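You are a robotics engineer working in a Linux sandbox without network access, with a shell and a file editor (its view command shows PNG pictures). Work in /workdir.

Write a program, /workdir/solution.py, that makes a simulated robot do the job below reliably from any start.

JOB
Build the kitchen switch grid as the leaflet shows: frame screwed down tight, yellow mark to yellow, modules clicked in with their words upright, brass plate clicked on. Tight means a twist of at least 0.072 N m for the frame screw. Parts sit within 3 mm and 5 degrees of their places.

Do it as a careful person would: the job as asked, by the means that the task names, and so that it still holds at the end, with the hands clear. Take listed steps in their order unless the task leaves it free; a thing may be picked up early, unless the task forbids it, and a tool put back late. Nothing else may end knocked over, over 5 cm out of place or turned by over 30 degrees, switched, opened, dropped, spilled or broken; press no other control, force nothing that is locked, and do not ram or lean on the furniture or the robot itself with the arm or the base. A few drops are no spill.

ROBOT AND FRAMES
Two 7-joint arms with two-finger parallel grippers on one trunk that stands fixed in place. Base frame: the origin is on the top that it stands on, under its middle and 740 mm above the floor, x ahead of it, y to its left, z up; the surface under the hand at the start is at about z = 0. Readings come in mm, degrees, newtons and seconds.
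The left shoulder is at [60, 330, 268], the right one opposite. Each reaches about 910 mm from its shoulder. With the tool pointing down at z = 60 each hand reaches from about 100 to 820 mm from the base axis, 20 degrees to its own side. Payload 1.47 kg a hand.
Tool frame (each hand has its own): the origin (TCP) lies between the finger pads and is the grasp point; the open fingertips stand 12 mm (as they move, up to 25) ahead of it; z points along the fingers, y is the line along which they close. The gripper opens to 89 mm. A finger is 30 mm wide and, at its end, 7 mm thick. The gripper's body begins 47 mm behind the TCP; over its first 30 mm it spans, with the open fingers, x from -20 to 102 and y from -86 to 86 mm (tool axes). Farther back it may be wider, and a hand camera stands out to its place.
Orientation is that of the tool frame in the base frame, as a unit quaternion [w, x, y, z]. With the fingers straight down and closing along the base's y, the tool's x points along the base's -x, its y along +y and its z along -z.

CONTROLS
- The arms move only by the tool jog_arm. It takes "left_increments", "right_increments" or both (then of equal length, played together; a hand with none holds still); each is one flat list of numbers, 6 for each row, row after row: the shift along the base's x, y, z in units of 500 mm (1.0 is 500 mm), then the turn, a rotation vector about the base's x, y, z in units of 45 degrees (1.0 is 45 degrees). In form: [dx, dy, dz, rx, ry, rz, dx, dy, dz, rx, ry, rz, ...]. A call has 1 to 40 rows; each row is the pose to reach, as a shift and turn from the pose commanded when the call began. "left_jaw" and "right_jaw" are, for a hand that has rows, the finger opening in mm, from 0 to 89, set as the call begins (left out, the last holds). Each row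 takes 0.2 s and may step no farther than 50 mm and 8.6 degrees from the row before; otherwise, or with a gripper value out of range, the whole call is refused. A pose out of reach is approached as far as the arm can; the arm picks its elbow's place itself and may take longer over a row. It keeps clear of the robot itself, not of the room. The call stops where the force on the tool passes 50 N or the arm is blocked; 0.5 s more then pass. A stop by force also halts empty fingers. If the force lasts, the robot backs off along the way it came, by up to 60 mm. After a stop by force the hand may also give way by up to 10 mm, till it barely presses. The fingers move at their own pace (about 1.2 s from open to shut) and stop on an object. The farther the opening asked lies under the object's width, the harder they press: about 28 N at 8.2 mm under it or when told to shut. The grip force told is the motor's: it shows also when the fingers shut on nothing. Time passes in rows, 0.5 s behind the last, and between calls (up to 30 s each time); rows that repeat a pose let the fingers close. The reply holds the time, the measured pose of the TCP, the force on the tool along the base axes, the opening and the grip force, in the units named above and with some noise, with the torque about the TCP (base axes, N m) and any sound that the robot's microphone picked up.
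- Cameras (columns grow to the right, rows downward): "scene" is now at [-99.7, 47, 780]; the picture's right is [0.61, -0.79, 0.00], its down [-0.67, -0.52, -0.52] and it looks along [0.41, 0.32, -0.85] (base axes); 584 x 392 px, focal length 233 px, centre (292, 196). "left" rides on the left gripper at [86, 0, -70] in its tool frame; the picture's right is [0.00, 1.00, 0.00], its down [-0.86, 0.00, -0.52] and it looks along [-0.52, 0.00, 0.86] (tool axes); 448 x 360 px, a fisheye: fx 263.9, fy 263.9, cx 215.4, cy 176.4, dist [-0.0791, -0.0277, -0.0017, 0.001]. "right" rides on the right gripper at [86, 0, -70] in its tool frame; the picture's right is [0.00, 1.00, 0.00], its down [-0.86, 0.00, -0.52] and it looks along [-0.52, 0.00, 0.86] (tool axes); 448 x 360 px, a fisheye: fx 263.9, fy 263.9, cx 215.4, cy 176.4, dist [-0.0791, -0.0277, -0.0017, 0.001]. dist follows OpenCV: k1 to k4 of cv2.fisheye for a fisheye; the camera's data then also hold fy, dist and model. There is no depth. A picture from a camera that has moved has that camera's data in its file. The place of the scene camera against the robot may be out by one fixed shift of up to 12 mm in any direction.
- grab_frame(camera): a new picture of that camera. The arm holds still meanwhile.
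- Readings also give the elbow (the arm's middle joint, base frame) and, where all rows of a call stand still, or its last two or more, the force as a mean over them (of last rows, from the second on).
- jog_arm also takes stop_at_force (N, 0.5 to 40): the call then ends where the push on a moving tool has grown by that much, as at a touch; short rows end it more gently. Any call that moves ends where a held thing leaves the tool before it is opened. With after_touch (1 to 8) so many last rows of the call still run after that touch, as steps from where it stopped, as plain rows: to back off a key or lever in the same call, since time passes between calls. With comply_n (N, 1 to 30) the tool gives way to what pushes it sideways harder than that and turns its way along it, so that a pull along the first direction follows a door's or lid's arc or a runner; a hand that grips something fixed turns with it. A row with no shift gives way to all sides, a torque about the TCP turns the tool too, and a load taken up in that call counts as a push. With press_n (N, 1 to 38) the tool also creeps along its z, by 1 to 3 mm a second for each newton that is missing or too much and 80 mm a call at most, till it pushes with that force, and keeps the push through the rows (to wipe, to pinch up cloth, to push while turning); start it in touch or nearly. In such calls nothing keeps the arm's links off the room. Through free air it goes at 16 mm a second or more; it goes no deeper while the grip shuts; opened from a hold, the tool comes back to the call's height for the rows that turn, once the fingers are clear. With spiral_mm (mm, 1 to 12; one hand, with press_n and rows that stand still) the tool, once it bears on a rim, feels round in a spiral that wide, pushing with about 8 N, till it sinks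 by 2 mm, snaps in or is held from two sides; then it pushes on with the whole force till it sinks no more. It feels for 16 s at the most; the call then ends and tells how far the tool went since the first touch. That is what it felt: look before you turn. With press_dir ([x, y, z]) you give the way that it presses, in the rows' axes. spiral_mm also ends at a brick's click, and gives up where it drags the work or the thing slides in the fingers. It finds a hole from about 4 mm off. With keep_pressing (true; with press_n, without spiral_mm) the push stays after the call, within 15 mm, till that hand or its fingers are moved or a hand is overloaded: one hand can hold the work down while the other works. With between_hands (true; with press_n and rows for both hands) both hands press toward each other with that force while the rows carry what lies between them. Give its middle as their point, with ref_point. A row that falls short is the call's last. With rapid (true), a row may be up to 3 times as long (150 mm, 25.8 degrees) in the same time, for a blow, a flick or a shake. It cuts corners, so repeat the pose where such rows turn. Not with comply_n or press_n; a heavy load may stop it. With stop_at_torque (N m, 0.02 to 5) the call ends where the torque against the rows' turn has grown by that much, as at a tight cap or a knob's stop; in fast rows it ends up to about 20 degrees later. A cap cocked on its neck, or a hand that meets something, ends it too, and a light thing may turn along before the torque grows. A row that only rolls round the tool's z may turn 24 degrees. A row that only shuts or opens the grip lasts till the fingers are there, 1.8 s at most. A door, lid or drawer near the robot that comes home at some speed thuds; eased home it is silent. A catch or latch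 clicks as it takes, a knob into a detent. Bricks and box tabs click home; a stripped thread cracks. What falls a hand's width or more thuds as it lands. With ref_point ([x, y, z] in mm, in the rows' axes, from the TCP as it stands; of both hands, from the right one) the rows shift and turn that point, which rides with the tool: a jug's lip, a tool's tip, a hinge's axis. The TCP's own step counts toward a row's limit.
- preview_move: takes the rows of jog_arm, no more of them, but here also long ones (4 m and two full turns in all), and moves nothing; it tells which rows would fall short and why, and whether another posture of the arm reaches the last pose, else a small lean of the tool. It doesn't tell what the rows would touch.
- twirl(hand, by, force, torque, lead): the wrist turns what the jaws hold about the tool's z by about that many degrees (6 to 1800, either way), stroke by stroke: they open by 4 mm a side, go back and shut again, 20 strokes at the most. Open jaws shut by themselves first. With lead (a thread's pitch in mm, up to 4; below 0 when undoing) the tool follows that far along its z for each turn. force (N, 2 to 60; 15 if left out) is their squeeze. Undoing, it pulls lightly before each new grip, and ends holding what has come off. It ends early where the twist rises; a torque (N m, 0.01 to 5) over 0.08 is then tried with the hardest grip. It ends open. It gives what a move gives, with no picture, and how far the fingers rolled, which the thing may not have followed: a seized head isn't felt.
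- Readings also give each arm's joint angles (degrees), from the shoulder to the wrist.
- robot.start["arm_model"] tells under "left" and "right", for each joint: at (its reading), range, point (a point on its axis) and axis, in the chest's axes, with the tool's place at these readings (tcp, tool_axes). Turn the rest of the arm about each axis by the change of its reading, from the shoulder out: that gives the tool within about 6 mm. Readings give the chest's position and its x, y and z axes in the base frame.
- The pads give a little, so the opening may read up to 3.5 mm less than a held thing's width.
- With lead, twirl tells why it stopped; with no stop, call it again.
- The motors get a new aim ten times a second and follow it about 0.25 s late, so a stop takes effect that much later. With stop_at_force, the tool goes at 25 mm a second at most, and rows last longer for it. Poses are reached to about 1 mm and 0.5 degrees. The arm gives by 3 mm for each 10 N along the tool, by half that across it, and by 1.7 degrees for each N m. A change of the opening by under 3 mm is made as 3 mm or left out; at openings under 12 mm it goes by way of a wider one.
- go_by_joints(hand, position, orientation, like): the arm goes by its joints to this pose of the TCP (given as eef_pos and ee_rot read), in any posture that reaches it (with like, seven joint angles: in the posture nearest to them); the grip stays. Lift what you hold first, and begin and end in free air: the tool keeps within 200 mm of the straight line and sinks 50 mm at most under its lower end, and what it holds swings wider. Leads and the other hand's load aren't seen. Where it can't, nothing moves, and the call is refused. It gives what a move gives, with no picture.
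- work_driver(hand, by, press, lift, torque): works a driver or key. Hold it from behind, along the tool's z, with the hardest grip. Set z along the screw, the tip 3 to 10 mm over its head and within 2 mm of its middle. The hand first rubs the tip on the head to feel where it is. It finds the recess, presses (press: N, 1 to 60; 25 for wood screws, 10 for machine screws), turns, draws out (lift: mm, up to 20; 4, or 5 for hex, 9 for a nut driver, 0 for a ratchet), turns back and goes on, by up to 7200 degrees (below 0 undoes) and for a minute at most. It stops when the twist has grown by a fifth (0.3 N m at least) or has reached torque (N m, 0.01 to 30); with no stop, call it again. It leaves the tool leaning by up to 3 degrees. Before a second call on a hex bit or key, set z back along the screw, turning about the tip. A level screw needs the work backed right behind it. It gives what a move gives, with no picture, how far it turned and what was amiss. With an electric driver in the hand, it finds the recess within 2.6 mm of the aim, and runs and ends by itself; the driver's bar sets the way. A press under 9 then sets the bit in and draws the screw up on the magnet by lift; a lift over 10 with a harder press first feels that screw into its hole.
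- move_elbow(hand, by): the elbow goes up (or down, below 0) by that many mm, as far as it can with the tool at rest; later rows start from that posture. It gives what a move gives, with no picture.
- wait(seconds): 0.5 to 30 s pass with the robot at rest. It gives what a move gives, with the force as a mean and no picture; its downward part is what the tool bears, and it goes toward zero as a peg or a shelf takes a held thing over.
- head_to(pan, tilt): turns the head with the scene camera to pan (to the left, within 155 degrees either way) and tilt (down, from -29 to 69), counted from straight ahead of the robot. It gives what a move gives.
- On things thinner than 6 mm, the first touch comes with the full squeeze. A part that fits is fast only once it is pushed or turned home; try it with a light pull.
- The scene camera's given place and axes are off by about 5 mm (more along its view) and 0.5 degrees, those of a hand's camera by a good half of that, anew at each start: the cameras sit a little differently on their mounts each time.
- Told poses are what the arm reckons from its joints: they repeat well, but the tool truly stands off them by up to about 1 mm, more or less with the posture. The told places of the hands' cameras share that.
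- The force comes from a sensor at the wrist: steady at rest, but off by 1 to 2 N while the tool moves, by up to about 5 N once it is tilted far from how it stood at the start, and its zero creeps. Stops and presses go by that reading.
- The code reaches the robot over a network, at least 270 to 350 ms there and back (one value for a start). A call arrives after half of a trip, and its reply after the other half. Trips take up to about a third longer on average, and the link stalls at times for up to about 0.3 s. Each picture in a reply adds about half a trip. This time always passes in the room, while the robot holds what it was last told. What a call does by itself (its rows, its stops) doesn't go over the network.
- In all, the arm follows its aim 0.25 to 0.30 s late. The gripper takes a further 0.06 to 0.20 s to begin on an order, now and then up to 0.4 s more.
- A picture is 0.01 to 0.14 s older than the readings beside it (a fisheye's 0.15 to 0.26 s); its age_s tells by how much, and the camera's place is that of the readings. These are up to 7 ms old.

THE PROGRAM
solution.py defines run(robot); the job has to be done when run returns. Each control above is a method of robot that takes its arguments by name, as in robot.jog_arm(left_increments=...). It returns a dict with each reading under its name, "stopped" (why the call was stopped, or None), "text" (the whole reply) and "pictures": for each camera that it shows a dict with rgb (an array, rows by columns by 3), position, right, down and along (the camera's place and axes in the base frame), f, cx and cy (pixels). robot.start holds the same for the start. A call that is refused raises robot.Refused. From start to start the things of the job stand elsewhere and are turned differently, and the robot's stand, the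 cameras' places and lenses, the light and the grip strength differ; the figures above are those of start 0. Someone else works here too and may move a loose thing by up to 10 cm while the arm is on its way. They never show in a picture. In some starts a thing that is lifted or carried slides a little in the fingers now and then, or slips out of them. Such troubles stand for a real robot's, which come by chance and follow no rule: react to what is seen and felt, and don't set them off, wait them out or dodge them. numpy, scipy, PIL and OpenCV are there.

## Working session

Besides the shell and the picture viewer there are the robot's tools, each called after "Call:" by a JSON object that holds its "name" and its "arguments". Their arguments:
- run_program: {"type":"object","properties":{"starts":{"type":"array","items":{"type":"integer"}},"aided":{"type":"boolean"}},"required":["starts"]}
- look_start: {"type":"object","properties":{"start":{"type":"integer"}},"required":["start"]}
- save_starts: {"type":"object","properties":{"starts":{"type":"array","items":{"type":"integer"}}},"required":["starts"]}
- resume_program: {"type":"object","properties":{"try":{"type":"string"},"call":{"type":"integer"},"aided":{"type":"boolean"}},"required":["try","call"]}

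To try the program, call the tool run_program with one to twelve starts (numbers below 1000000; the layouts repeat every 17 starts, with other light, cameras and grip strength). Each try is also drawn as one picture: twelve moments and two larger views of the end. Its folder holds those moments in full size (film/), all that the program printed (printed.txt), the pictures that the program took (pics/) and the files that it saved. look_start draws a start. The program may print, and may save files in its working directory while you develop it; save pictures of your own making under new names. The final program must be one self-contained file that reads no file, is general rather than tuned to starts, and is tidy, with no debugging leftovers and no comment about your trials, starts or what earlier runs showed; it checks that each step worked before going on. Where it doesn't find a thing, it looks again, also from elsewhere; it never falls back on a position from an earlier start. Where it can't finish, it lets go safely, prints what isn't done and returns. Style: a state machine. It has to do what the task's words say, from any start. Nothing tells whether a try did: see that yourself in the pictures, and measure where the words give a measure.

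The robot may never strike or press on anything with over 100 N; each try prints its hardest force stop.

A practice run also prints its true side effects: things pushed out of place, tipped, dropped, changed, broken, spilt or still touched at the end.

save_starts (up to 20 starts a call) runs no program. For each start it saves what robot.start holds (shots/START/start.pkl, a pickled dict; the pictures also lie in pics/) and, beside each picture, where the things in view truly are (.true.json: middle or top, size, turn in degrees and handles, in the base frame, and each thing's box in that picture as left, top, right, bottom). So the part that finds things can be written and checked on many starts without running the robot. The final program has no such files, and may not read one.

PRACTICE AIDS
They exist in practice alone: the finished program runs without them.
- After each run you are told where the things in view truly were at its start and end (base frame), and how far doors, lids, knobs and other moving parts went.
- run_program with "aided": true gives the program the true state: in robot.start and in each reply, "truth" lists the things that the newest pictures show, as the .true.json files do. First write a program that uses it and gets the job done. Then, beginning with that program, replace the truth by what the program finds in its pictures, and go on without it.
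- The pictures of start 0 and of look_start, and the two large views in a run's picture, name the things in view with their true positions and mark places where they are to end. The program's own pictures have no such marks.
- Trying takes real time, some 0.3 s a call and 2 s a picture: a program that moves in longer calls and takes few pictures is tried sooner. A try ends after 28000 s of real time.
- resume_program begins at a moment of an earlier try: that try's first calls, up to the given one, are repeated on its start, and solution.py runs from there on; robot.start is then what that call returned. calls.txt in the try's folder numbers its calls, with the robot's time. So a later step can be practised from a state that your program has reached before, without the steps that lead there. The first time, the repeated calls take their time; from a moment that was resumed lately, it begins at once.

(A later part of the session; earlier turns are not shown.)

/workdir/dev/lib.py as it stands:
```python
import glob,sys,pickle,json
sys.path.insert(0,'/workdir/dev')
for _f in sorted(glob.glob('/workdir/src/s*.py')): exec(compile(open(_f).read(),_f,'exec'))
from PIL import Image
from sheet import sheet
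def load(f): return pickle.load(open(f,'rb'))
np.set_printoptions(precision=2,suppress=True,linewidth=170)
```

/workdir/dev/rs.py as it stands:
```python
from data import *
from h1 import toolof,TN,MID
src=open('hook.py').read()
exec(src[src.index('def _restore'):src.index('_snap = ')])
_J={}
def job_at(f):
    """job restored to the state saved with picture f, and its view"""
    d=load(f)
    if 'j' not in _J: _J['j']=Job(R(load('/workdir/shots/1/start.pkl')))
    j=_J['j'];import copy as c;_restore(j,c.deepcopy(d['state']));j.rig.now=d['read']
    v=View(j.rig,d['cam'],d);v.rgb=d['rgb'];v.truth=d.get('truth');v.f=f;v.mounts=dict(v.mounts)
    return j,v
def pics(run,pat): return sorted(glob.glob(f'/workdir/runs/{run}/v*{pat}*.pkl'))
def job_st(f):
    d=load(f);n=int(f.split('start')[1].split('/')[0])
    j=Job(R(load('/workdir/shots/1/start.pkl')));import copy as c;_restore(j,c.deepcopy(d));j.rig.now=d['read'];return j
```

View /workdir/dev/a.png

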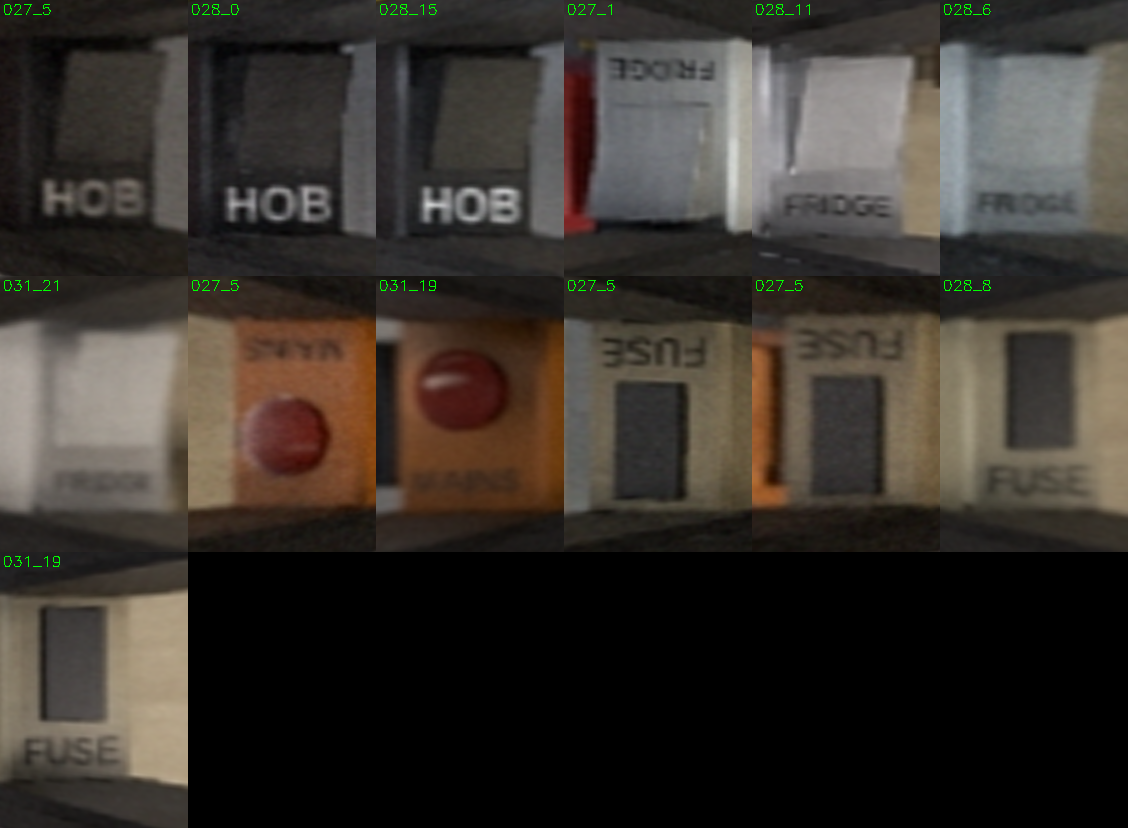

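```bash
cd /workdir/dev; cat lg.sh; sed -n '/== hand_over_rightscrew/,$p' ../runs/031_start18/log.txt | grep -v "go_by\|preview" | cut -c1-190 | head -90
```

```text
#!/bin/bash
# lg.sh run from to
sed -e 's/joints allow a turn.*//' -e "s/'//g" -e 's/stopped (\(left\|right\) hand): /ST:/' -e 's/; the commanded pose is now the measured one//' -e 's/\.0\([],]\)/\1/g' -e 's/, /,/g' /workdir/runs/$1/log.txt | awk -v a=$2 -v b=$3 '{ if ($1 ~ /^[0-9]+$/) n=$1; if (n>=a && n<=b) print }' | sed -e "s/stops so far.*//" | grep -v "^ *[0-9]* t[0-9]* go_by.* w [0-9.]* *$" | cut -c1-${4:-230}
== hand_over_rightscrew call 121 cpu 34
  122 t428 jog_a l {'left_jaw': 22.0, 'd': [0.0, 0.0, 0.0, 0.0, 0.0, 0.0]} [229.4, 169.8, 228.6] F [-1.1, 0.3, 0.2] Tz 0.01 w 22.4  
!! TROUBLE Trouble the right arm was stopped on its way: stopped (right hand): the held thing left the tool; the commanded pose is now the measured one
== recover_rightscrew call 123 cpu 34
  124 t432 wait r {'seconds': 0.5} [423.7, -125.7, 121.9] F [0.3, 0.3, -0.1] Tz 0.02 w 0.0  
  125 t434 jog_a r {'right_jaw': 16.0, 'd': [0.0, 0.0, 0.0, 0.0, 0.0, 0.0]} [423.7, -125.7, 121.9] F [0.6, 0.1, 0.1] Tz 0.0 w 16.0  
== find_rightscrew call 125 cpu 34
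  127 snap right
   settle 0.23 rest 0 [0.0, 2.8, 0.8] 133
   settle 0.22 rest 0 [-0.8, 7.1, 0.4] -72
   settle 0.16 rest 0 [-7.4, -2.0, 0.3] -106
   settle 0.42 rest 0 [6.8, 7.8, 0.4] -12
   settle 0.29 rest 0 [8.9, -6.2, 0.4] -7
  129 snap right
   settle 0.37 rest 0 [-1.5, -5.8, -0.0] -179
== pick_rightscrew call 129 cpu 35
  131 t454 jog_a r {'right_jaw': 16.0, 'd': [0.0, 0.0, 0.0, 0.0, 0.0, 0.0]} [470.9, -77.8, 98.9] F [0.8, 0.1, -0.1] Tz 0.03 w 16.0  
   grip right pass 4 16 lean 0 [455.3, -78.1, 3.8] True
  133 snap right
   settle 0.29 rest 0 [3.3, 7.0, 0.0] -71
  135 t460 jog_a r {'right_jaw': 20.0, 'd': [0.0, 0.0, 0.0, 0.0, 0.0, 0.0]} [464.7, -87.7, 98.7] F [0.8, 0.2, -0.1] Tz 0.02 w 20.0  
   grip right shift 8.8 20.0 lean 0 [458.6, -71.1, 3.8] False
  137 snap right
   settle 0.27 rest 0 [6.2, -3.5, 0.0] -7
  139 t466 jog_a r {'right_jaw': 20.0, 'd': [0.0, 0.0, 0.0, 0.0, 0.0, 0.0]} [471.4, -75.3, 99.3] F [0.9, 0.0, 0.1] Tz 0.02 w 20.0  
   grip right shift 8.8 20.0 lean 0 [464.9, -74.6, 3.8] False
  141 snap right
   settle 0.35 rest 0 [-8.7, -1.0, -0.0] 180
!! TROUBLE Trouble the right screw looks different each time
== recover_rightscrew call 141 cpu 38
  142 t468 wait r {'seconds': 0.5} [471.4, -75.3, 99.3] F [1.1, 0.3, -0.1] Tz 0.02 w 20.0  
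== pick_rightscrew call 142 cpu 38
  144 t475 jog_a r {'right_jaw': 16.0, 'd': [0.0, 0.0, 0.0, 0.0, 0.0, 0.0]} [471.4, -75.4, 99.0] F [0.9, 0.1, 0.0] Tz 0.03 w 16.0  
   grip right pass 4 16 lean 0 [456.1, -75.6, 3.8] True
  146 snap right
   settle 0.33 rest 0 [-0.2, 5.9, 0.0] -99
  148 t481 jog_a r {'right_jaw': 20.0, 'd': [0.0, 0.0, 0.0, 0.0, 0.0, 0.0]} [456.0, -70.1, 98.4] F [0.7, 0.2, 0.1] Tz -0.02 w 20.0  
   grip right shift 8.8 20.0 lean 15 [455.9, -69.7, 3.8] False
  150 snap right
   settle 0.27 rest 0 [1.2, -2.2, 0.0] 155
  152 t487 jog_a r {'right_jaw': 16.0, 'd': [0.0, 0.0, 0.0, 0.0, 0.0, 0.0]} [471.1, -78.4, 98.9] F [0.9, 0.0, 0.2] Tz 0.03 w 16.0  
   grip right pass 4 16 lean 0 [457.1, -72.0, 3.8] True
  154 snap right
   settle 0.37 rest 0 [-2.7, 2.0, -0.0] -86
!! TROUBLE Trouble the right screw looks different each time
== recover_rightscrew call 154 cpu 42
  155 t490 wait r {'seconds': 0.5} [471.2, -78.4, 99.0] F [0.9, 0.1, 0.0] Tz 0.03 w 16.0  
== pick_rightscrew call 155 cpu 42
  157 t495 jog_a r {'right_jaw': 20.0, 'd': [0.0, 0.0, 0.0, 0.0, 0.0, 0.0]} [454.0, -71.0, 98.9] F [1.0, 0.2, -0.2] Tz -0.03 w 20.0  
   grip right shift 8.8 20.0 lean 15 [454.3, -69.9, 3.8] False
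  159 snap right
   settle 0.28 rest 0 [-1.7, 4.9, -0.0] -83
  160 t497 jog_a r {'d': [-1.8, 4.3, 0.5, 0.2, 0.1, 3.0]} [452.6, -66.3, 99.8] F [1.0, 0.3, -0.1] Tz -0.02 w 20.0  
  161 t499 jog_a r {'d': [1.2, -10.3, -38.6, 0.0, 0.0, 0.0]} [453.7, -76.4, 60.7] F [0.8, 0.7, 0.3] Tz -0.02 w 20.0  
  162 t502 jog_a r {'stop_at_force': 3.0, 'd': [0.8, -6.9, -26.1, 0.0, 0.0, 0.0]} [454.6, -83.7, 34.5] F [0.9, 0.4, -0.2] Tz -0.02 w 20.0  
  163 t504 jog_a r {'stop_at_force': 2, 'd': [0.3, -2.8, -10.6, 0.0, 0.0, 0.0]} [454.6, -84.4, 30.8] F [0.7, 0.5, 0.4] Tz -0.01 w 20.0 stopped in row 6 (right hand): the force on the tool ch
  164 t506 jog_a r {'d': [-2.3, 19.0, 72.5, 0.0, 0.0, 0.0]} [452.2, -65.1, 103.8] F [0.6, 0.5, -0.2] Tz -0.02 w 20.0  
!! TROUBLE Trouble the fingers land on something at the right screw
== recover_rightscrew call 164 cpu 43
  165 t508 wait r {'seconds': 0.5} [452.2, -65.4, 103.3] F [0.8, 0.3, -0.3] Tz -0.02 w 20.0  
== pick_rightscrew call 165 cpu 43
  168 t518 jog_a l {'left_jaw': 20.0, 'd': [0.0, 0.0, 0.0, 0.0, 0.0, 0.0]} [452.2, -65.9, 98.5] F [-1.4, 0.1, -0.3] Tz 0.05 w 19.2  
   grip left shift 8.8 20.0 lean 15 [452.6, -65.0, 3.8] False
  170 snap left
   settle 0.32 rest 0 [6.9, -7.2, -0.0] -178
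  173 t528 jog_a r {'right_jaw': 16.0, 'd': [0.0, 0.0, 0.0, 0.0, 0.0, 0.0]} [474.7, -71.4, 98.9] F [0.7, 0.3, -0.1] Tz 0.03 w 16.0  
   grip right pass 4 16 lean 0 [459.6, -72.2, 3.8] True
  175 snap right
   settle 0.27 rest 0 [-5.2, 1.5, 0.0] -82
  177 t535 jog_a r {'right_jaw': 20.0, 'd': [0.0, 0.0, 0.0, 0.0, 0.0, 0.0]} [457.3, -88.9, 99.4] F [0.8, 0.2, -0.2] Tz 0.03 w 20.0  
   grip right shift 8.8 20.0 lean 0 [454.4, -70.7, 3.8] False
  179 snap right
   settle 0.24 rest 0 [4.6, -1.8, -0.0] 153
!! TROUBLE Trouble the right screw looks different each time
== recover_rightscrew call 179 cpu 47
  180 t537 wait r {'seconds': 0.5} [457.3, -88.9, 99.4] F [0.8, 0.4, -0.1] Tz 0.03 w 20.0  
== pick_rightscrew call 180 cpu 47
  182 t543 jog_a r {'right_jaw': 16.0, 'd': [0.0, 0.0, 0.0, 0.0, 0.0, 0.0]} [472.6, -79.4, 98.9] F [0.8, 0.4, -0.1] Tz 0.02 w 16.0  
   grip right pass 4 16 lean 0 [459.0, -72.4, 3.8] True
  184 snap right
   settle 0.27 rest 0 [-1.6, 0.8, -0.0] -69
  186 t550 jog_a r {'right_jaw': 20.0, 'd': [0.0, 0.0, 0.0, 0.0, 0.0, 0.0]} [463.7, -88.3, 98.8] F [0.7, 0.2, -0.2] Tz 0.02 w 20.0  
   grip right shift 8.8 20.0 lean 0 [457.4, -71.6, 3.8] False
  188 snap right
   settle 0.27 rest 0 [7.5, -4.4, 0.0] -9
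  190 t555 jog_a r {'right_jaw': 20.0, 'd': [0.0, 0.0, 0.0, 0.0, 0.0, 0.0]} [471.8, -76.8, 99.9] F [0.5, 0.3, -0.1] Tz 0.03 w 20.0  
   grip right shift 8.8 20.0 lean 0 [464.9, -76.0, 3.8] False
  192 snap right
   settle 0.3 rest 0 [-8.1, -0.6, 0.0] 174
!! TROUBLE Trouble the right screw looks different each time
```

```bash
cd /workdir/dev; cat > q6.py <<'E'
from rs import *
import cv2,sys
# q6 run:call ... raw pictures with the current thing's believed pose
ims=[]
for a in sys.argv[1:]:
    run,n=a.split(':');f=glob.glob(f'/workdir/runs/{run}/v{int(n):04d}*')[0]
    j,v=job_at(f);t=j.thing;im=v.rgb.copy();cv2.putText(im,a[4:],(2,14),0,0.5,(0,255,0),1);ims.append(im)
while len(ims)%4: ims.append(ims[0]*0)
cv2.imwrite('a.png',np.vstack([np.hstack(ims[i:i+4]) for i in range(0,len(ims),4)])[...,::-1])
E
ls ../runs/031_start26/v* | tail -32 | xargs -n1 basename | tr '\n' ' '; echo; ls ../runs/031_start30/v* | tail -n +24 | xargs -n1 basename | tr '\n' ' '; python3 q6.py 031_start18:127 031_start18:129 031_start18:133 031_start18:141
```

```text
v0195_find_rightscrew.pkl v0197_find_rightscrew.pkl v0199_find_rightscrew.pkl v0202_find_rightscrew.pkl v0204_find_rightscrew.pkl v0206_find_rightscrew.pkl v0208_find_rightscrew.pkl v0210_find_rightscrew.pkl v0212_find_rightscrew.pkl v0215_find_rightscrew.pkl v0217_find_rightscrew.pkl v0219_find_rightscrew.pkl v0221_find_rightscrew.pkl v0223_find_rightscrew.pkl v0225_find_rightscrew.pkl v0227_find_rightscrew.pkl v0229_find_rightscrew.pkl v0231_find_rightscrew.pkl v0233_find_rightscrew.pkl v0235_find_rightscrew.pkl v0239_pick_rightscrew.pkl v0242_find_rightscrew.pkl v0244_find_rightscrew.pkl v0246_find_rightscrew.pkl v0248_find_rightscrew.pkl v0250_find_rightscrew.pkl v0253_find_rightscrew.pkl v0255_find_rightscrew.pkl v0257_find_rightscrew.pkl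 v0259_find_rightscrew.pkl v0261_find_rightscrew.pkl v0263_find_rightscrew.pkl 
v0061_fit_frame.pkl v0067_fit_frame.pkl v0072_pick_leftscrew.pkl v0081_hand_over_leftscrew.pkl v0082_hand_over_leftscrew.pkl v0093_find_leftscrew.pkl v0095_find_leftscrew.pkl v0098_find_leftscrew.pkl v0100_find_leftscrew.pkl v0102_find_leftscrew.pkl v0104_find_leftscrew.pkl v0106_find_leftscrew.pkl v0108_find_leftscrew.pkl v0111_find_leftscrew.pkl v0113_find_leftscrew.pkl v0115_find_leftscrew.pkl v0120_find_leftscrew.pkl v0122_find_leftscrew.pkl v0124_find_leftscrew.pkl v0126_find_leftscrew.pkl v0129_find_leftscrew.pkl v0131_find_leftscrew.pkl v0133_find_leftscrew.pkl v0135_find_leftscrew.pkl v0137_find_leftscrew.pkl v0139_find_leftscrew.pkl v0142_find_leftscrew.pkl v0144_find_leftscrew.pkl v0146_find_leftscrew.pkl v0151_find_leftscrew.pkl v0153_find_leftscrew.pkl v0155_find_leftscrew.pkl v0157_find_leftscrew.pkl v0160_find_leftscrew.pkl v0162_find_leftscrew.pkl v0164_find_leftscrew.pkl v0166_find_leftscrew.pkl v0168_find_leftscrew.pkl v0170_find_leftscrew.pkl v0173_find_leftscrew.pkl v0175_find_leftscrew.pkl v0177_find_leftscrew.pkl v0182_find_leftscrew.pkl v0184_find_leftscrew.pkl v0186_find_leftscrew.pkl v0188_find_leftscrew.pkl v0191_find_leftscrew.pkl v0193_find_leftscrew.pkl v0195_find_leftscrew.pkl v0197_find_leftscrew.pkl v0199_find_leftscrew.pkl v0201_find_leftscrew.pkl v0204_find_leftscrew.pkl v0206_find_leftscrew.pkl v0208_find_leftscrew.pkl v0213_find_leftscrew.pkl v0215_find_leftscrew.pkl v0217_find_leftscrew.pkl v0219_find_leftscrew.pkl v0222_find_leftscrew.pkl v0224_find_leftscrew.pkl v0226_find_leftscrew.pkl v0228_find_leftscrew.pkl v0230_find_leftscrew.pkl v0232_find_leftscrew.pkl v0235_find_leftscrew.pkl v0237_find_leftscrew.pkl v0239_find_leftscrew.pkl v0244_find_leftscrew.pkl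 v0246_find_leftscrew.pkl v0248_find_leftscrew.pkl v0250_find_leftscrew.pkl v0253_find_leftscrew.pkl v0255_find_leftscrew.pkl v0257_find_leftscrew.pkl v0259_find_leftscrew.pkl v0261_find_leftscrew.pkl v0263_find_leftscrew.pkl v0266_find_leftscrew.pkl v0268_find_leftscrew.pkl v0270_find_leftscrew.pkl v0275_find_leftscrew.pkl v0277_find_leftscrew.pkl v0279_find_leftscrew.pkl v0281_find_leftscrew.pkl v0285_pick_leftscrew.pkl v0289_pick_leftscrew.pkl v0294_pick_leftscrew.pkl 
```

View /workdir/dev/a.png

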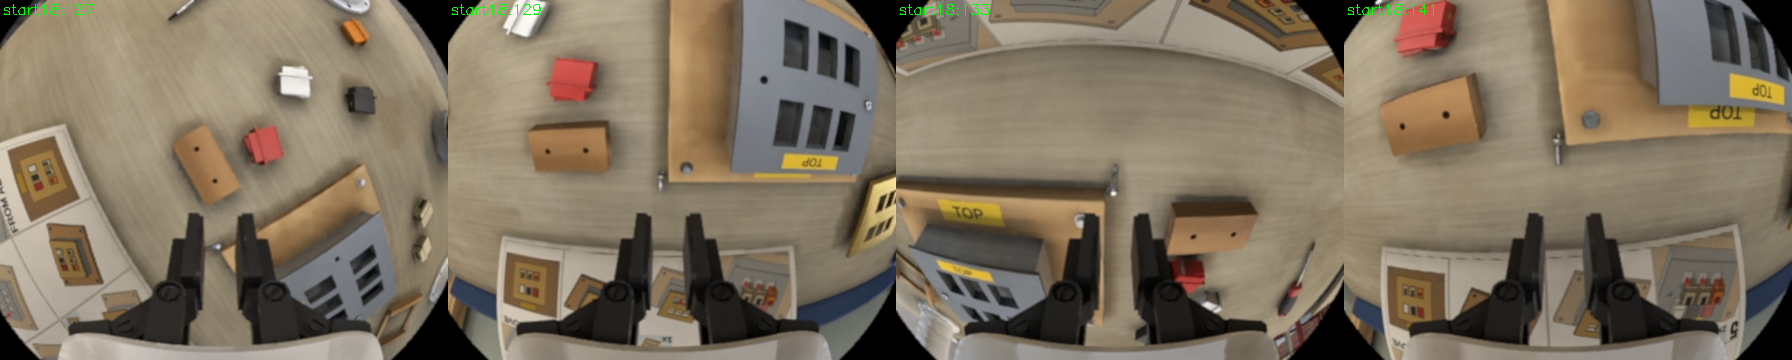

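```bash
cd /workdir/dev; sed -n '/== pick_rightscrew/,$p' ../runs/031_start26/log.txt | grep -v "go_by\|preview\|snap\|wait" | cut -c1-170 | head -48;  sed -n '/== hand_over_leftscrew/,$p' ../runs/031_start30/log.txt | grep -v "go_by\|preview\|snap\|wait" | cut -c1-200 | head -44; ls ../runs/031_start26/v*pick_right*; python3 q6.py $(ls ../runs/031_start26/v*pick_right* | head -4 | sed 's/.*\/v0*\([0-9]*\)_.*/031_start26:\1/') 031_start30:81 031_start30:93 031_start30:95 031_start30:285
```

```text
== pick_rightscrew call 114 cpu 32
  118 t394 jog_a l {'left_jaw': 36.0, 'd': [0.0, 0.0, 0.0, 0.0, 0.0, 0.0]} [103.4, -65.4, 92.4] F [0.9, 0.3, -0.3] Tz 0.05 w 36.0  
   grip left shift 24 36 lean 30 [66.1, -47.6, 3.8] False
   settle 0.34 rest 0 [2.6, -0.2, -0.1] -128
  121 t397 jog_a l {'d': [-16.1, 6.5, -35.2, 0.2, 0.3, -9.2]} [86.7, -58.5, 57.1] F [0.7, 0.2, -0.3] Tz 0.03 w 36.0  
  122 t400 jog_a l {'stop_at_force': 3.0, 'd': [-10.7, 8.3, -23.4, 0.0, 0.0, 0.0]} [75.8, -50.7, 33.6] F [1.1, 0.4, -0.3] Tz 0.06 w 36.0  
  123 t403 jog_a l {'stop_at_force': 2, 'd': [-4.3, 3.4, -9.5, 0.0, 0.0, 0.0]} [74.1, -48.6, 28.6] F [0.6, 0.2, 0.4] Tz 0.03 w 36.0 stopped in row 8 (left hand): the forc
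  124 t405 jog_a l {'left_jaw': 0.0, 'd': [0.0, 0.0, 0.0, 0.0, 0.0, 0.0]} [74.3, -49.1, 29.3] F [0.7, -0.9, 2.3] Tz 0.05 w 4.1  
  125 t407 jog_a l {'left_jaw': 36.0, 'd': [0.0, 0.0, 0.0, 0.0, 0.0, 0.0]} [74.4, -49.3, 28.6] F [0.2, -0.2, 1.8] Tz 0.07 w 35.5  
  126 t409 jog_a l {'d': [30.5, -23.8, 64.6, 0.0, 0.0, 0.0]} [105.3, -72.4, 93.6] F [1.0, 0.4, -0.5] Tz 0.07 w 36.0  
!! TROUBLE Trouble the fingers close to 4.1 mm on the right screw
== recover_rightscrew call 126 cpu 33
== pick_rightscrew call 127 cpu 33
  129 t414 jog_a l {'left_jaw': 36.0, 'd': [0.0, 0.0, 0.0, 0.0, 0.0, 0.0]} [84.5, -57.2, 99.7] F [0.4, 0.5, -0.3] Tz 0.01 w 36.0  
   grip left shift 24 36 lean 15 [68.8, -47.8, 3.7] False
   settle 0.3 rest 0 [1.5, 4.2, 0.0] -121
  135 t427 jog_a r {'right_jaw': 36.0, 'd': [0.0, 0.0, 0.0, 0.0, 0.0, 0.0]} [106.4, -62.9, 92.4] F [-0.8, 0.6, -0.5] Tz 0.01 w 36.5  
   grip right shift 24 36 lean 30 [70.2, -43.5, 3.8] False
   settle 0.31 rest 0 [1.9, 5.6, 0.0] -120
  138 t430 jog_a r {'d': [2.3, 6.1, -0.1, -0.0, 0.4, 0.8]} [109.3, -56.7, 92.3] F [-0.9, 0.6, -0.5] Tz 0.0 w 36.5  
  139 t431 jog_a r {'d': [-17.3, 10.0, -34.6, 0.0, 0.0, 0.0]} [91.6, -46.6, 57.6] F [-1.1, 0.4, -0.2] Tz -0.01 w 36.5  
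  140 t435 jog_a r {'stop_at_force': 3.0, 'd': [-11.7, 6.8, -23.4, 0.0, 0.0, 0.0]} [79.8, -39.9, 34.5] F [-0.9, 0.6, -0.2] Tz 0.01 w 36.5  
  141 t437 jog_a r {'stop_at_force': 2, 'd': [-4.8, 2.8, -9.5, 0.0, 0.0, 0.0]} [77.2, -38.2, 29.0] F [-1.5, 0.7, -0.4] Tz 0.01 w 36.0 stopped in row 8 (right hand): the f
  142 t440 jog_a r {'right_jaw': 0.0, 'd': [0.0, 0.0, 0.0, 0.0, 0.0, 0.0]} [77.5, -38.4, 29.5] F [-0.9, -0.6, 2.1] Tz 0.01 w 4.1  
  143 t442 jog_a r {'right_jaw': 36.0, 'd': [0.0, 0.0, 0.0, 0.0, 0.0, 0.0]} [77.5, -38.5, 28.8] F [-1.7, -0.6, 1.6] Tz -0.01 w 36.0  
  144 t444 jog_a r {'d': [33.2, -18.9, 64.6, 0.0, 0.0, 0.0]} [110.7, -57.8, 93.7] F [-1.1, 0.7, -0.5] Tz 0.0 w 36.0  
!! TROUBLE Trouble the fingers close to 4.1 mm on the right screw
== recover_rightscrew call 144 cpu 35
== pick_rightscrew call 145 cpu 35
  149 t457 jog_a l {'left_jaw': 36.0, 'd': [0.0, 0.0, 0.0, 0.0, 0.0, 0.0]} [127.6, -67.3, 79.4] F [1.3, -0.2, -0.5] Tz 0.03 w 36.0  
   grip left shift 24 36 lean 45 [72.1, -37.9, 3.8] False
   settle 0.25 rest 0 [2.9, 9.6, -0.0] -117
!! TROUBLE Trouble no hand gets at the right screw
== recover_rightscrew call 151 cpu 37
== find_rightscrew call 152 cpu 37
   settle 0.21 rest 0 [1.4, 10.5, 44.0] -119
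== pick_rightscrew call 174 cpu 42
  176 t514 jog_a l {'left_jaw': 16.0, 'd': [0.0, 0.0, 0.0, 0.0, 0.0, 0.0]} [417.3, 35.8, 160.9] F [-0.1, 0.0, -0.5] Tz -0.01 w 16.1  
   grip left pass 4 16 lean 0 [408.9, 22.1, 65.8] True
   settle 0.31 rest 0 [7.9, 6.6, -0.0] 83
  180 t522 jog_a l {'left_jaw': 16.0, 'd': [0.0, 0.0, 0.0, 0.0, 0.0, 0.0]} [415.1, 13.0, 161.1] F [0.4, 0.2, 0.0] Tz -0.01 w 16.1  
   grip left pass 4 16 lean 0 [416.8, 28.7, 65.8] True
   settle 0.34 rest 0 [-6.5, -6.6, 0.0] -96
  184 t531 jog_a l {'left_jaw': 16.0, 'd': [0.0, 0.0, 0.0, 0.0, 0.0, 0.0]} [412.2, 37.5, 161.2] F [0.2, 0.3, -0.3] Tz -0.02 w 16.1  
   grip left pass 4 16 lean 0 [410.4, 22.0, 65.8] True
   settle 0.31 rest 0 [-10.2, 4.1, -44.0] 106
!! TROUBLE Trouble the right screw looks different each time
== recover_rightscrew call 186 cpu 47
== hand_over_leftscrew call 77 cpu 31
  78 t192 jog_a r {'right_jaw': 22.0, 'd': [0.0, 0.0, 0.0, 0.0, 0.0, 0.0]} [405.4, -268.8, 295.3] F [0.1, 0.0, 0.2] Tz 0.01 w 21.6  
   held vs nominal [-0.6, -0.0, 0.7, 0.0, 0.6, 0.0] change [0.9, -0.0, 0.3, 0.0, 0.6, -0.0] offs [[0.0, -0.0, -0.0, -0.0], [-0.2, -0.3, -0.1, -0.0]] like [0.0, 0.09]
  83 t202 jog_a r {'d': [0.9, 3.9, -8.7, 0.8, 0.3, 0.2]} [301.3, 32.5, 205.9] F [0.1, -0.5, 0.4] Tz 0.03 w 21.6  
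  84 t203 jog_a r {'d': [-0.1, 28.8, -31.7, 0.0, -0.0, -0.0]} [300.6, 61.4, 173.6] F [0.2, 0.0, 0.2] Tz 0.05 w 21.6  
  85 t205 jog_a r {'right_jaw': 0.0, 'd': [0.0, 0.0, 0.0, 0.0, -0.0, -0.0]} [300.7, 61.4, 173.7] F [0.2, -0.2, 0.4] Tz 0.04 w 0.0  
  86 t210 jog_a r {'stop_at_force': 2.5, 'd': [-0.1, 16.1, -17.8, 0.0, -0.0, -0.0]} [300.9, 74.9, 159.3] F [0.1, -0.2, 0.1] Tz 0.03 w 0.0 stopped in row 22 (left hand): the held thing left the tool; t
  87 t212 jog_a r {'d': [-0.5, -13.6, 14.7, -0.0, -0.3, -0.0]} [299.8, 61.2, 173.7] F [0.0, 0.0, 0.0] Tz 0.04 w 0.0  
  88 t213 jog_a r {'right_jaw': 22.0, 'd': [0.0, 0.0, 0.0, 0.0, -0.0, -0.0]} [300.1, 61.6, 173.7] F [0.3, -0.1, 0.2] Tz 0.05 w 22.0  
!! TROUBLE Trouble the left screw has slipped out of the fingers
== recover_leftscrew call 88 cpu 31
  90 t217 jog_a l {'left_jaw': 16.0, 'd': [0.0, 0.0, 0.0, 0.0, 0.0, 0.0]} [300.4, 121.5, 141.9] F [0.8, 1.4, 0.7] Tz -0.06 w 15.8  
== find_leftscrew call 90 cpu 31
   settle 0.27 rest 0 [-1.0, -1.6, 0.8] 118
   settle 0.15 rest 0 [-6.7, -0.9, -43.0] 96
   settle 0.15 rest 0 [-6.4, -6.8, -43.0] 98
   settle 0.26 rest 0 [6.6, 3.7, 1.0] 179
   settle 0.14 rest 0 [-3.3, 2.4, 1.0] 95
   settle 0.15 rest 0 [-5.2, -1.0, 1.0] 95
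   settle 0.15 rest 0 [-2.0, 7.1, 45.0] 95
   settle 0.29 rest 0 [3.9, 1.9, -0.0] -143
== pick_leftscrew call 95 cpu 33
!! TROUBLE Trouble no hand gets at the left screw
== recover_leftscrew call 95 cpu 34
== find_leftscrew call 96 cpu 34
   settle 0.17 rest 0 [-8.9, -0.6, -0.0] 24
== pick_leftscrew call 126 cpu 39
!! TROUBLE Trouble no hand gets at the left screw
== recover_leftscrew call 126 cpu 40
== find_leftscrew call 127 cpu 40
   settle 0.26 rest 0 [-6.8, 9.6, 0.0] -142
== pick_leftscrew call 157 cpu 44
!! TROUBLE Trouble no hand gets at the left screw
== recover_leftscrew call 157 cpu 45
== find_leftscrew call 158 cpu 45
   settle 0.16 rest 0 [-8.1, -1.2, 0.0] 25
== pick_leftscrew call 188 cpu 50
!! TROUBLE Trouble no hand gets at the left screw
== recover_leftscrew call 188 cpu 51
== find_leftscrew call 189 cpu 51
   settle 0.27 rest 0 [-3.0, 9.3, 0.0] -144
== pick_leftscrew call 219 cpu 56
!! TROUBLE Trouble no hand gets at the left screw
== recover_leftscrew call 219 cpu 56
../runs/031_start26/v0120_pick_rightscrew.pkl
../runs/031_start26/v0131_pick_rightscrew.pkl
../runs/031_start26/v0137_pick_rightscrew.pkl
../runs/031_start26/v0151_pick_rightscrew.pkl
../runs/031_start26/v0178_pick_rightscrew.pkl
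../runs/031_start26/v0182_pick_rightscrew.pkl
../runs/031_start26/v0186_pick_rightscrew.pkl
../runs/031_start26/v0239_pick_rightscrew.pkl
```

View /workdir/dev/a.png

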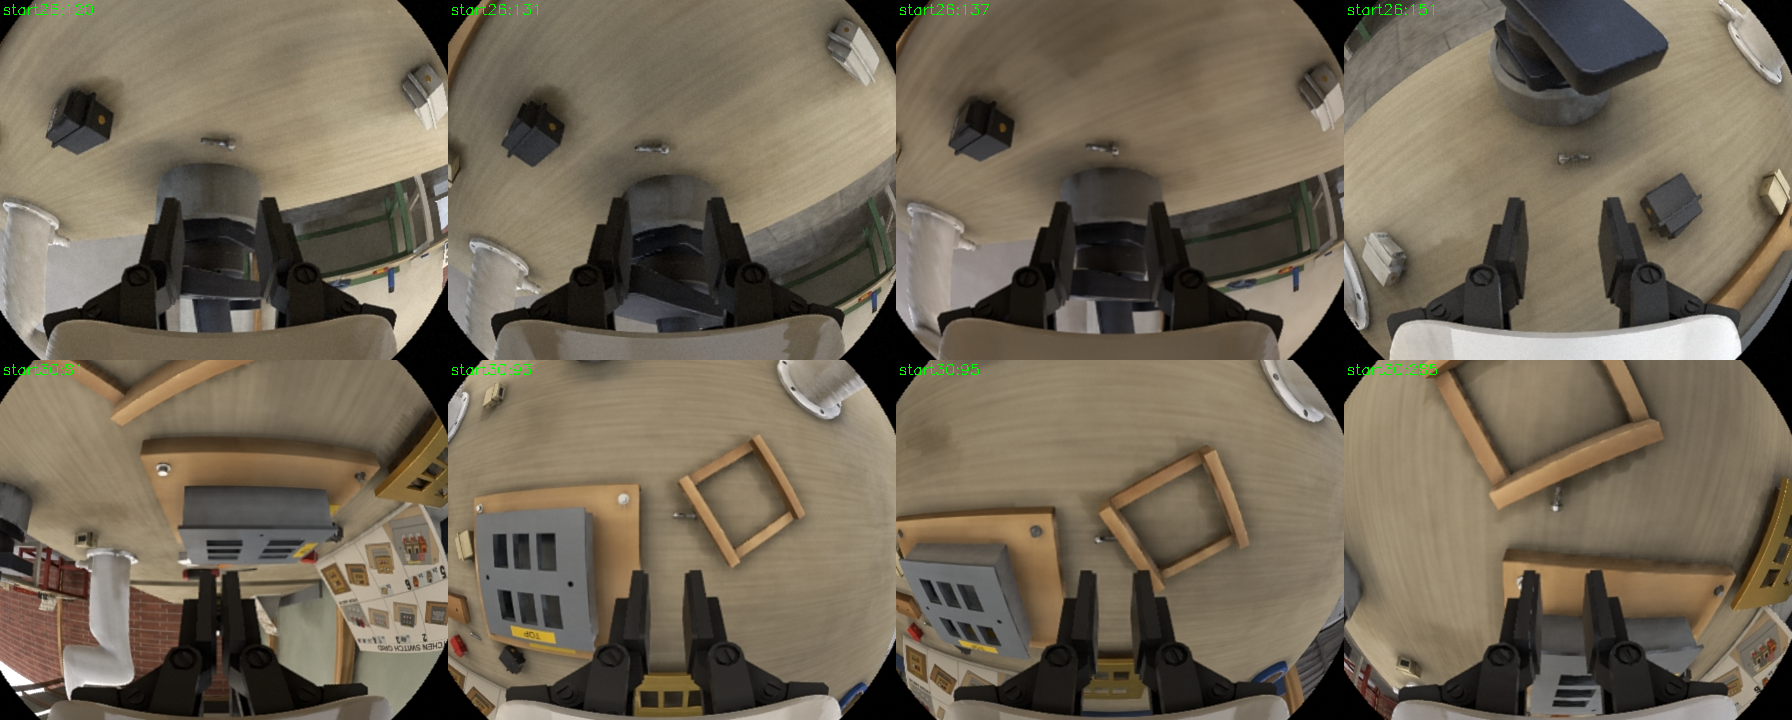

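```bash
cd /workdir/dev; cat h1.py | head -40; grep -h -B1 -A5 "stop_at_force': 2.5, 'd': \[[-0-9., ]*\]} .* w 0.0" ../runs/031_*/log.txt | grep "stop_at_force\|jaw': 0" | grep -v "w 0.0  $" | cut -c1-150 | sed -e "s/'//g" | head -60; sed -n '/== pick_leftscrew/,/== hand_over/p' ../runs/031_start30/log.txt | head -20 | cut -c1-200
```

```text
from lib import *
TN={'left screw':'frame screw','right screw':'frame screw','screwdriver':'screwdriver','oven switch':'oven','hob switch':'hob','fridge switch':'fridge','neon':'neon','middle fuse':'fuse m','right fuse':'fuse m','frame':'grid frame','brass plate':'brass'}
MID={SCREW:-8,DRIVER:102,MODULE:-3.5,FRAME:-6,PLATE:-4.5}
def toolof(read,h):
    w,x,y,z=read[h+'_ee_rot'];return pose(read[h+'_eef_pos'],Rotation.from_quat([x,y,z,w]).as_matrix())
if __name__=='__main__':
  for run in sys.argv[1:]:
    print('##',run)
    for f in sorted(glob.glob(f'/workdir/runs/{run}/v*.pkl')):
        if 'hand_over' not in f and '_fit' not in f: continue
        d=load(f);st=d['state'];t=leaflet_steps()[st['cur']];e=st['things'][st['cur']]
        if not e['hand'] or d['cam']==e['hand']: continue
        tool=toolof(d['read'],e['hand']);N=tool@inverse(e['grip']['tool']);p=apply(N,(0,0,MID[t.kind]))
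        c=[q for q in d['truth'] if TN[t.name] in q['name']]
        if not c: print(f[-32:],'no truth');continue
        q=min(c,key=lambda q:np.linalg.norm(q['centre']-p))
        print(f.split('/')[-1][:-4].ljust(32),e['hand'][0],e['grip']['use'],'true-nominal in tool',tool[:3,:3].T@(q['centre']-p),'tilt',q['tilt'],round(np.degrees(np.arccos(min(1,N[2,2])))),'yaw',q['yaw'],round(heading(N[:3,0])),'w',d['read'][e['hand']+'_grip_width'])
  82 t200 jog_a r {stop_at_force: 2.5, d: [0.0, 15.9, -18.0, 0.0, 0.0, 0.0]} [301.2, -125.4, 161.9] F [0.7, -0.1, 0.2] Tz 0.11 w 0.0 stopped in ro
  86 t207 jog_a r {stop_at_force: 4, d: [0.0, 14.7, -16.6, 0.0, 0.0, 0.0]} [300.5, -121.7, 158.5] F [0.7, 0.3, -0.3] Tz 0.12 w 22.1  
  87 t209 jog_a r {right_jaw: 0.0, d: [0.0, 0.0, 0.0, 0.0, 0.0, 0.0]} [300.6, -121.8, 158.5] F [1.5, 0.4, -0.3] Tz 0.13 w 8.8  
  82 t201 jog_a r {stop_at_force: 2.5, d: [-12.3, 10.3, -17.9, -0.0, -0.0, 0.0]} [260.6, -86.2, 160.7] F [0.3, -0.2, 1.1] Tz -0.01 w 0.0 stopped i
  85 t207 jog_a r {stop_at_force: 4, d: [-11.6, 9.7, -16.9, -0.0, -0.0, 0.0]} [256.3, -83.9, 157.3] F [-0.5, 0.1, 0.5] Tz -0.02 w 22.0  
  86 t209 jog_a r {right_jaw: 0.0, d: [0.0, 0.0, 0.0, -0.0, -0.0, 0.0]} [256.6, -83.5, 157.6] F [0.1, 0.8, 0.6] Tz -0.02 w 8.8  
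  126 t413 jog_a l {stop_at_force: 2.5, d: [12.2, -10.3, -17.9, -0.0, -0.0, 0.0]} [220.4, -54.9, 160.9] F [-0.1, -0.1, 0.1] Tz -0.01 w 0.0 stopped
  129 t419 jog_a l {stop_at_force: 4, d: [12.1, -10.1, -17.7, -0.0, -0.0, 0.0]} [223.2, -56.2, 157.5] F [0.2, -0.2, -0.1] Tz -0.01 w 22.0  
  130 t421 jog_a l {left_jaw: 0.0, d: [0.0, 0.0, 0.0, -0.0, -0.0, 0.0]} [223.1, -56.2, 157.3] F [0.4, 0.2, -0.2] Tz 0.04 w 8.8  
  103 t253 jog_a r {stop_at_force: 2.5, d: [0.0, 15.9, -18.0, 0.0, -0.0, 0.0]} [189.9, -25.2, 272.2] F [-0.1, -0.2, 0.6] Tz 0.0 w 0.0 stopped in r
  106 t258 jog_a r {stop_at_force: 4, d: [0.0, 14.6, -16.5, 0.0, -0.0, 0.0]} [190.0, -23.1, 267.5] F [-0.4, 0.4, 0.4] Tz -0.03 w 22.0  
  107 t260 jog_a r {right_jaw: 0.0, d: [0.0, 0.0, 0.0, 0.0, -0.0, 0.0]} [190.3, -23.1, 267.6] F [0.6, 0.4, 0.5] Tz -0.05 w 8.7  
  150 t467 jog_a l {stop_at_force: 2.5, d: [0.1, -15.9, -18.0, -0.0, -0.0, -0.0]} [189.0, 24.4, 272.2] F [0.3, -0.3, 0.2] Tz -0.03 w 0.0 stopped i
  153 t473 jog_a l {stop_at_force: 4, d: [0.1, -14.7, -16.7, -0.0, -0.0, -0.0]} [189.9, 21.4, 268.3] F [0.5, -0.5, -0.3] Tz -0.02 w 22.0  
  154 t475 jog_a l {left_jaw: 0.0, d: [0.0, 0.0, 0.0, -0.0, -0.0, -0.0]} [190.0, 21.5, 268.3] F [1.0, -0.6, -0.3] Tz -0.02 w 8.7  
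  88 t213 jog_a l {stop_at_force: 2.5, d: [0.0, -13.3, -20.0, -0.0, -0.0, 0.0]} [300.2, 122.4, 162.4] F [1.6, -0.2, 1.5] Tz -0.12 w 0.0 stopped in
  91 t219 jog_a l {stop_at_force: 4, d: [0.0, -12.7, -19.0, -0.0, -0.0, 0.0]} [300.7, 119.1, 158.8] F [1.5, -0.6, 0.8] Tz -0.11 w 22.1  
  92 t221 jog_a l {left_jaw: 0.0, d: [0.0, 0.0, 0.0, -0.0, -0.0, 0.0]} [300.3, 119.2, 158.6] F [-0.5, -0.7, 1.1] Tz -0.13 w 9.2  
  140 t436 jog_a r {stop_at_force: 2.5, d: [-0.0, 15.9, -18.0, 0.0, 0.0, 0.0]} [300.9, 75.6, 162.9] F [-0.2, 0.5, 0.0] Tz 0.01 w 0.0 stopped in ro
  143 t441 jog_a r {stop_at_force: 4, d: [-0.0, 14.6, -16.5, 0.0, 0.0, 0.0]} [301.4, 78.0, 157.6] F [0.1, 0.6, -0.4] Tz 0.02 w 22.1  
  144 t443 jog_a r {right_jaw: 0.0, d: [0.0, 0.0, 0.0, 0.0, 0.0, 0.0]} [300.6, 77.9, 157.6] F [0.6, 0.4, -0.6] Tz 0.05 w 8.8  
  82 t210 jog_a r {stop_at_force: 2.5, d: [0.0, 15.9, -18.0, 0.0, 0.0, -0.0]} [300.6, -124.0, 161.4] F [-0.1, -0.6, 0.5] Tz 0.0 w 0.0 stopped in r
  85 t216 jog_a r {stop_at_force: 4, d: [0.0, 15.5, -17.6, 0.0, 0.0, -0.0]} [300.1, -121.2, 156.6] F [-0.1, 0.1, -0.2] Tz -0.02 w 22.0  
  86 t218 jog_a r {right_jaw: 0.0, d: [0.0, 0.0, 0.0, 0.0, 0.0, -0.0]} [300.2, -121.3, 156.6] F [0.7, 0.1, -0.4] Tz -0.03 w 8.8  
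  126 t432 jog_a r {stop_at_force: 2.5, d: [-0.0, 16.0, -17.9, -0.0, -0.0, -0.0]} [299.6, -124.7, 161.2] F [0.6, -0.5, 0.6] Tz 0.03 w 0.0 stopped 
  129 t438 jog_a r {stop_at_force: 4, d: [-0.0, 15.3, -17.2, -0.0, -0.0, -0.0]} [298.8, -121.4, 156.6] F [0.2, -0.4, 0.4] Tz 0.0 w 22.0  
  130 t440 jog_a r {right_jaw: 0.0, d: [0.0, 0.0, 0.0, -0.0, -0.0, -0.0]} [299.2, -121.6, 156.6] F [2.6, 0.0, 0.3] Tz -0.05 w 8.8  
  109 t251 jog_a r {stop_at_force: 2.5, d: [0.1, 15.9, -18.0, 0.0, 0.0, -0.0]} [300.5, 75.3, 161.6] F [0.3, 1.2, 0.6] Tz 0.03 w 0.0 stopped in row
  112 t256 jog_a r {stop_at_force: 4, d: [0.0, 14.9, -16.9, 0.0, 0.0, -0.0]} [299.4, 79.1, 157.2] F [0.5, 0.9, -0.2] Tz 0.05 w 22.1  
  113 t258 jog_a r {right_jaw: 0.0, d: [0.0, 0.0, 0.0, 0.0, 0.0, -0.0]} [299.5, 78.9, 157.3] F [0.4, 1.2, 0.2] Tz 0.04 w 8.8  
  156 t469 jog_a l {stop_at_force: 2.5, d: [-0.0, -15.7, -18.2, 0.0, 0.0, -0.0]} [300.8, 126.2, 165.6] F [-0.1, 0.3, 1.1] Tz 0.02 w 0.0 stopped in
  159 t474 jog_a l {stop_at_force: 4, d: [-0.0, -13.0, -15.0, 0.0, 0.0, -0.0]} [299.4, 122.8, 161.1] F [-0.2, -0.1, 0.6] Tz 0.03 w 22.1  
  160 t476 jog_a l {left_jaw: 0.0, d: [0.0, 0.0, 0.0, 0.0, 0.0, -0.0]} [300.2, 122.7, 161.4] F [1.5, -0.3, 0.6] Tz 0.07 w 8.8  
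  89 t213 jog_a l {stop_at_force: 2.5, d: [-0.1, -16.0, -17.9, 0.0, -0.0, 0.0]} [301.0, -74.4, 162.2] F [-1.5, 0.2, 1.8] Tz 0.11 w 0.0 stopped in 
  92 t218 jog_a l {stop_at_force: 4, d: [-0.0, -14.6, -16.3, 0.0, -0.0, 0.0]} [300.5, -77.5, 157.4] F [-1.3, -0.4, 0.9] Tz 0.12 w 22.1  
  93 t220 jog_a l {left_jaw: 0.0, d: [0.0, 0.0, 0.0, 0.0, -0.0, 0.0]} [300.4, -77.3, 157.4] F [-1.6, -0.6, 1.1] Tz 0.09 w 9.1  
  86 t206 jog_a r {stop_at_force: 2.5, d: [0.0, 15.9, -18.0, 0.0, 0.0, -0.0]} [300.4, 74.7, 162.5] F [0.0, -0.3, 0.6] Tz 0.02 w 0.0 stopped in row
  89 t212 jog_a r {stop_at_force: 4, d: [0.0, 14.6, -16.6, 0.0, 0.0, -0.0]} [300.7, 77.4, 158.0] F [0.1, -0.2, 0.1] Tz 0.03 w 21.9  
  90 t214 jog_a r {right_jaw: 0.0, d: [0.0, 0.0, 0.0, 0.0, 0.0, -0.0]} [300.7, 77.1, 157.8] F [0.1, -0.2, 0.1] Tz -0.01 w 8.9  
  129 t430 jog_a l {stop_at_force: 2.5, d: [0.1, -15.9, -17.9, -0.0, 0.0, -0.0]} [299.9, 125.9, 161.6] F [-0.6, 1.3, 1.4] Tz 0.05 w 0.0 stopped in
  132 t436 jog_a l {stop_at_force: 4, d: [0.1, -14.7, -16.5, -0.0, 0.0, -0.0]} [298.9, 123.0, 157.8] F [-0.4, 1.0, 1.4] Tz 0.05 w 21.9  
  133 t438 jog_a l {left_jaw: 0.0, d: [0.0, 0.0, 0.0, -0.0, 0.0, -0.0]} [299.4, 123.1, 157.7] F [0.8, 0.8, 1.3] Tz 0.05 w 9.2  
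  215 t777 jog_a r {stop_at_force: 2.5, d: [0.0, 0.0, -21.0, 0.0, 0.0, 0.0]} [258.4, -581.5, 24.5] F [0.0, -0.5, 0.7] Tz 0.01 w 0.0 stopped in row
  86 t210 jog_a r {stop_at_force: 2.5, d: [-0.1, 16.1, -17.8, 0.0, -0.0, -0.0]} [300.9, 74.9, 159.3] F [0.1, -0.2, 0.1] Tz 0.03 w 0.0 stopped in r
  90 t222 jog_a r {stop_at_force: 2.5, d: [-0.0, 16.1, -17.8, -0.0, -0.0, -0.0]} [299.1, -127.0, 161.2] F [1.8, -0.1, -0.9] Tz 0.17 w 0.0 stopped 
  93 t227 jog_a r {stop_at_force: 4, d: [-0.0, 15.0, -16.5, -0.0, -0.0, -0.0]} [299.1, -123.4, 157.4] F [1.8, 0.3, -1.1] Tz 0.18 w 22.1  
  94 t229 jog_a r {right_jaw: 0.0, d: [0.0, 0.0, 0.0, -0.0, -0.0, -0.0]} [299.5, -123.6, 157.5] F [4.4, 0.5, -1.4] Tz 0.15 w 8.7  
  133 t424 jog_a l {stop_at_force: 2.5, d: [-0.0, -16.0, -17.9, -0.0, -0.0, 0.0]} [299.0, -74.7, 161.8] F [0.4, -0.3, 0.4] Tz -0.08 w 0.0 stopped 
  136 t429 jog_a l {stop_at_force: 4, d: [-0.0, -14.9, -16.8, -0.0, -0.0, 0.0]} [299.2, -78.3, 158.2] F [0.4, -0.2, 0.3] Tz -0.07 w 22.1  
  137 t431 jog_a l {left_jaw: 0.0, d: [0.0, 0.0, 0.0, -0.0, -0.0, 0.0]} [299.6, -78.2, 158.5] F [1.0, -0.2, 0.4] Tz -0.08 w 8.7  
  85 t208 jog_a r {stop_at_force: 2.5, d: [-0.1, 16.0, -17.9, 0.0, 0.0, 0.0]} [301.0, 74.5, 162.1] F [1.4, -1.9, 2.9] Tz 0.08 w 0.0 stopped in row
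  88 t214 jog_a r {stop_at_force: 4, d: [-0.1, 14.6, -16.4, 0.0, 0.0, 0.0]} [300.2, 77.8, 158.1] F [1.0, -1.0, 2.1] Tz 0.1 w 22.1  
  89 t216 jog_a r {right_jaw: 0.0, d: [0.0, 0.0, 0.0, 0.0, 0.0, 0.0]} [300.2, 77.6, 158.0] F [1.2, -1.1, 2.0] Tz 0.12 w 8.8  
  171 t505 jog_a l {stop_at_force: 2.5, d: [0.0, -16.1, -17.8, 0.0, 0.0, 0.0]} [300.7, 125.5, 160.4] F [-0.3, 0.6, 0.7] Tz 0.03 w 0.0 stopped in r
  174 t510 jog_a l {stop_at_force: 4, d: [0.0, -15.6, -17.3, 0.0, 0.0, 0.0]} [299.9, 123.0, 156.4] F [-0.6, 0.3, 0.0] Tz 0.06 w 22.1  
  175 t512 jog_a l {left_jaw: 0.0, d: [0.0, 0.0, 0.0, 0.0, 0.0, 0.0]} [300.1, 123.1, 156.4] F [0.0, 0.3, 0.1] Tz 0.08 w 8.8  
== pick_leftscrew call 67 cpu 29
  68 t170 go_by r {} [405.5, -269.5, 295.6] F [0.1, 0.0, 0.2] Tz 0.01 w 49.7  
  69 t174 go_by l {} [166.4, -138.3, 99.2] F [0.5, 0.3, 0.2] Tz 0.03 w 88.9  
  70 t177 jog_a l {'left_jaw': 16.0, 'd': [0.0, 0.0, 0.0, 0.0, 0.0, 0.0]} [166.7, -138.5, 99.3] F [0.5, 0.3, 0.2] Tz 0.03 w 15.8  
  71 preview every row is in reach
   grip left pass 4 16 lean 0 [181.5, -138.3, 3.8] True
  72 snap left
   settle 0.26 rest 0 [-0.0, -0.2, -0.0] 1
  73 t179 jog_a l {'d': [-0.5, -0.3, -40.1, 0.1, -0.1, 1.6]} [165.6, -138.6, 58.8] F [0.1, 0.3, 0.2] Tz 0.03 w 15.8  
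  74 t183 jog_a l {'stop_at_force': 3.0, 'd': [0.0, 0.0, -27.0, 0.0, 0.0, 0.0]} [166.0, -138.3, 32.1] F [0.0, 0.4, 0.3] Tz 0.02 w 15.8  
  75 t186 jog_a l {'stop_at_force': 2, 'd': [0.0, 0.0, -11.0, 0.0, 0.0, 0.0]} [166.1, -138.6, 25.5] F [0.2, 0.7, 0.8] Tz 0.02 w 15.8 stopped in row 9 (left hand): the force on the tool changed by as m
  76 t188 jog_a l {'left_jaw': 0.0, 'd': [0.0, 0.0, 0.0, 0.0, 0.0, 0.0]} [166.2, -138.7, 25.6] F [0.2, 0.5, 0.7] Tz 0.02 w 4.0  
  77 t190 jog_a l {'d': [-0.2, -0.0, 68.6, 0.1, -0.1, 0.2]} [165.4, -138.4, 94.2] F [0.3, 0.1, 0.1] Tz 0.02 w 4.0  
== hand_over_leftscrew call 77 cpu 31
== pick_leftscrew call 95 cpu 33
!! TROUBLE Trouble no hand gets at the left screw
== recover_leftscrew call 95 cpu 34
  96 t232 wait r {'seconds': 0.5} [364.5, -504.2, 294.9] F [0.2, -0.1, 0.2] Tz 0.02 w 22.0  
== find_leftscrew call 96 cpu 34
  97 t235 go_by l {} [503.5, 261.7, 207.0] F [1.0, 0.7, 0.4] Tz -0.01 w 15.8  
```

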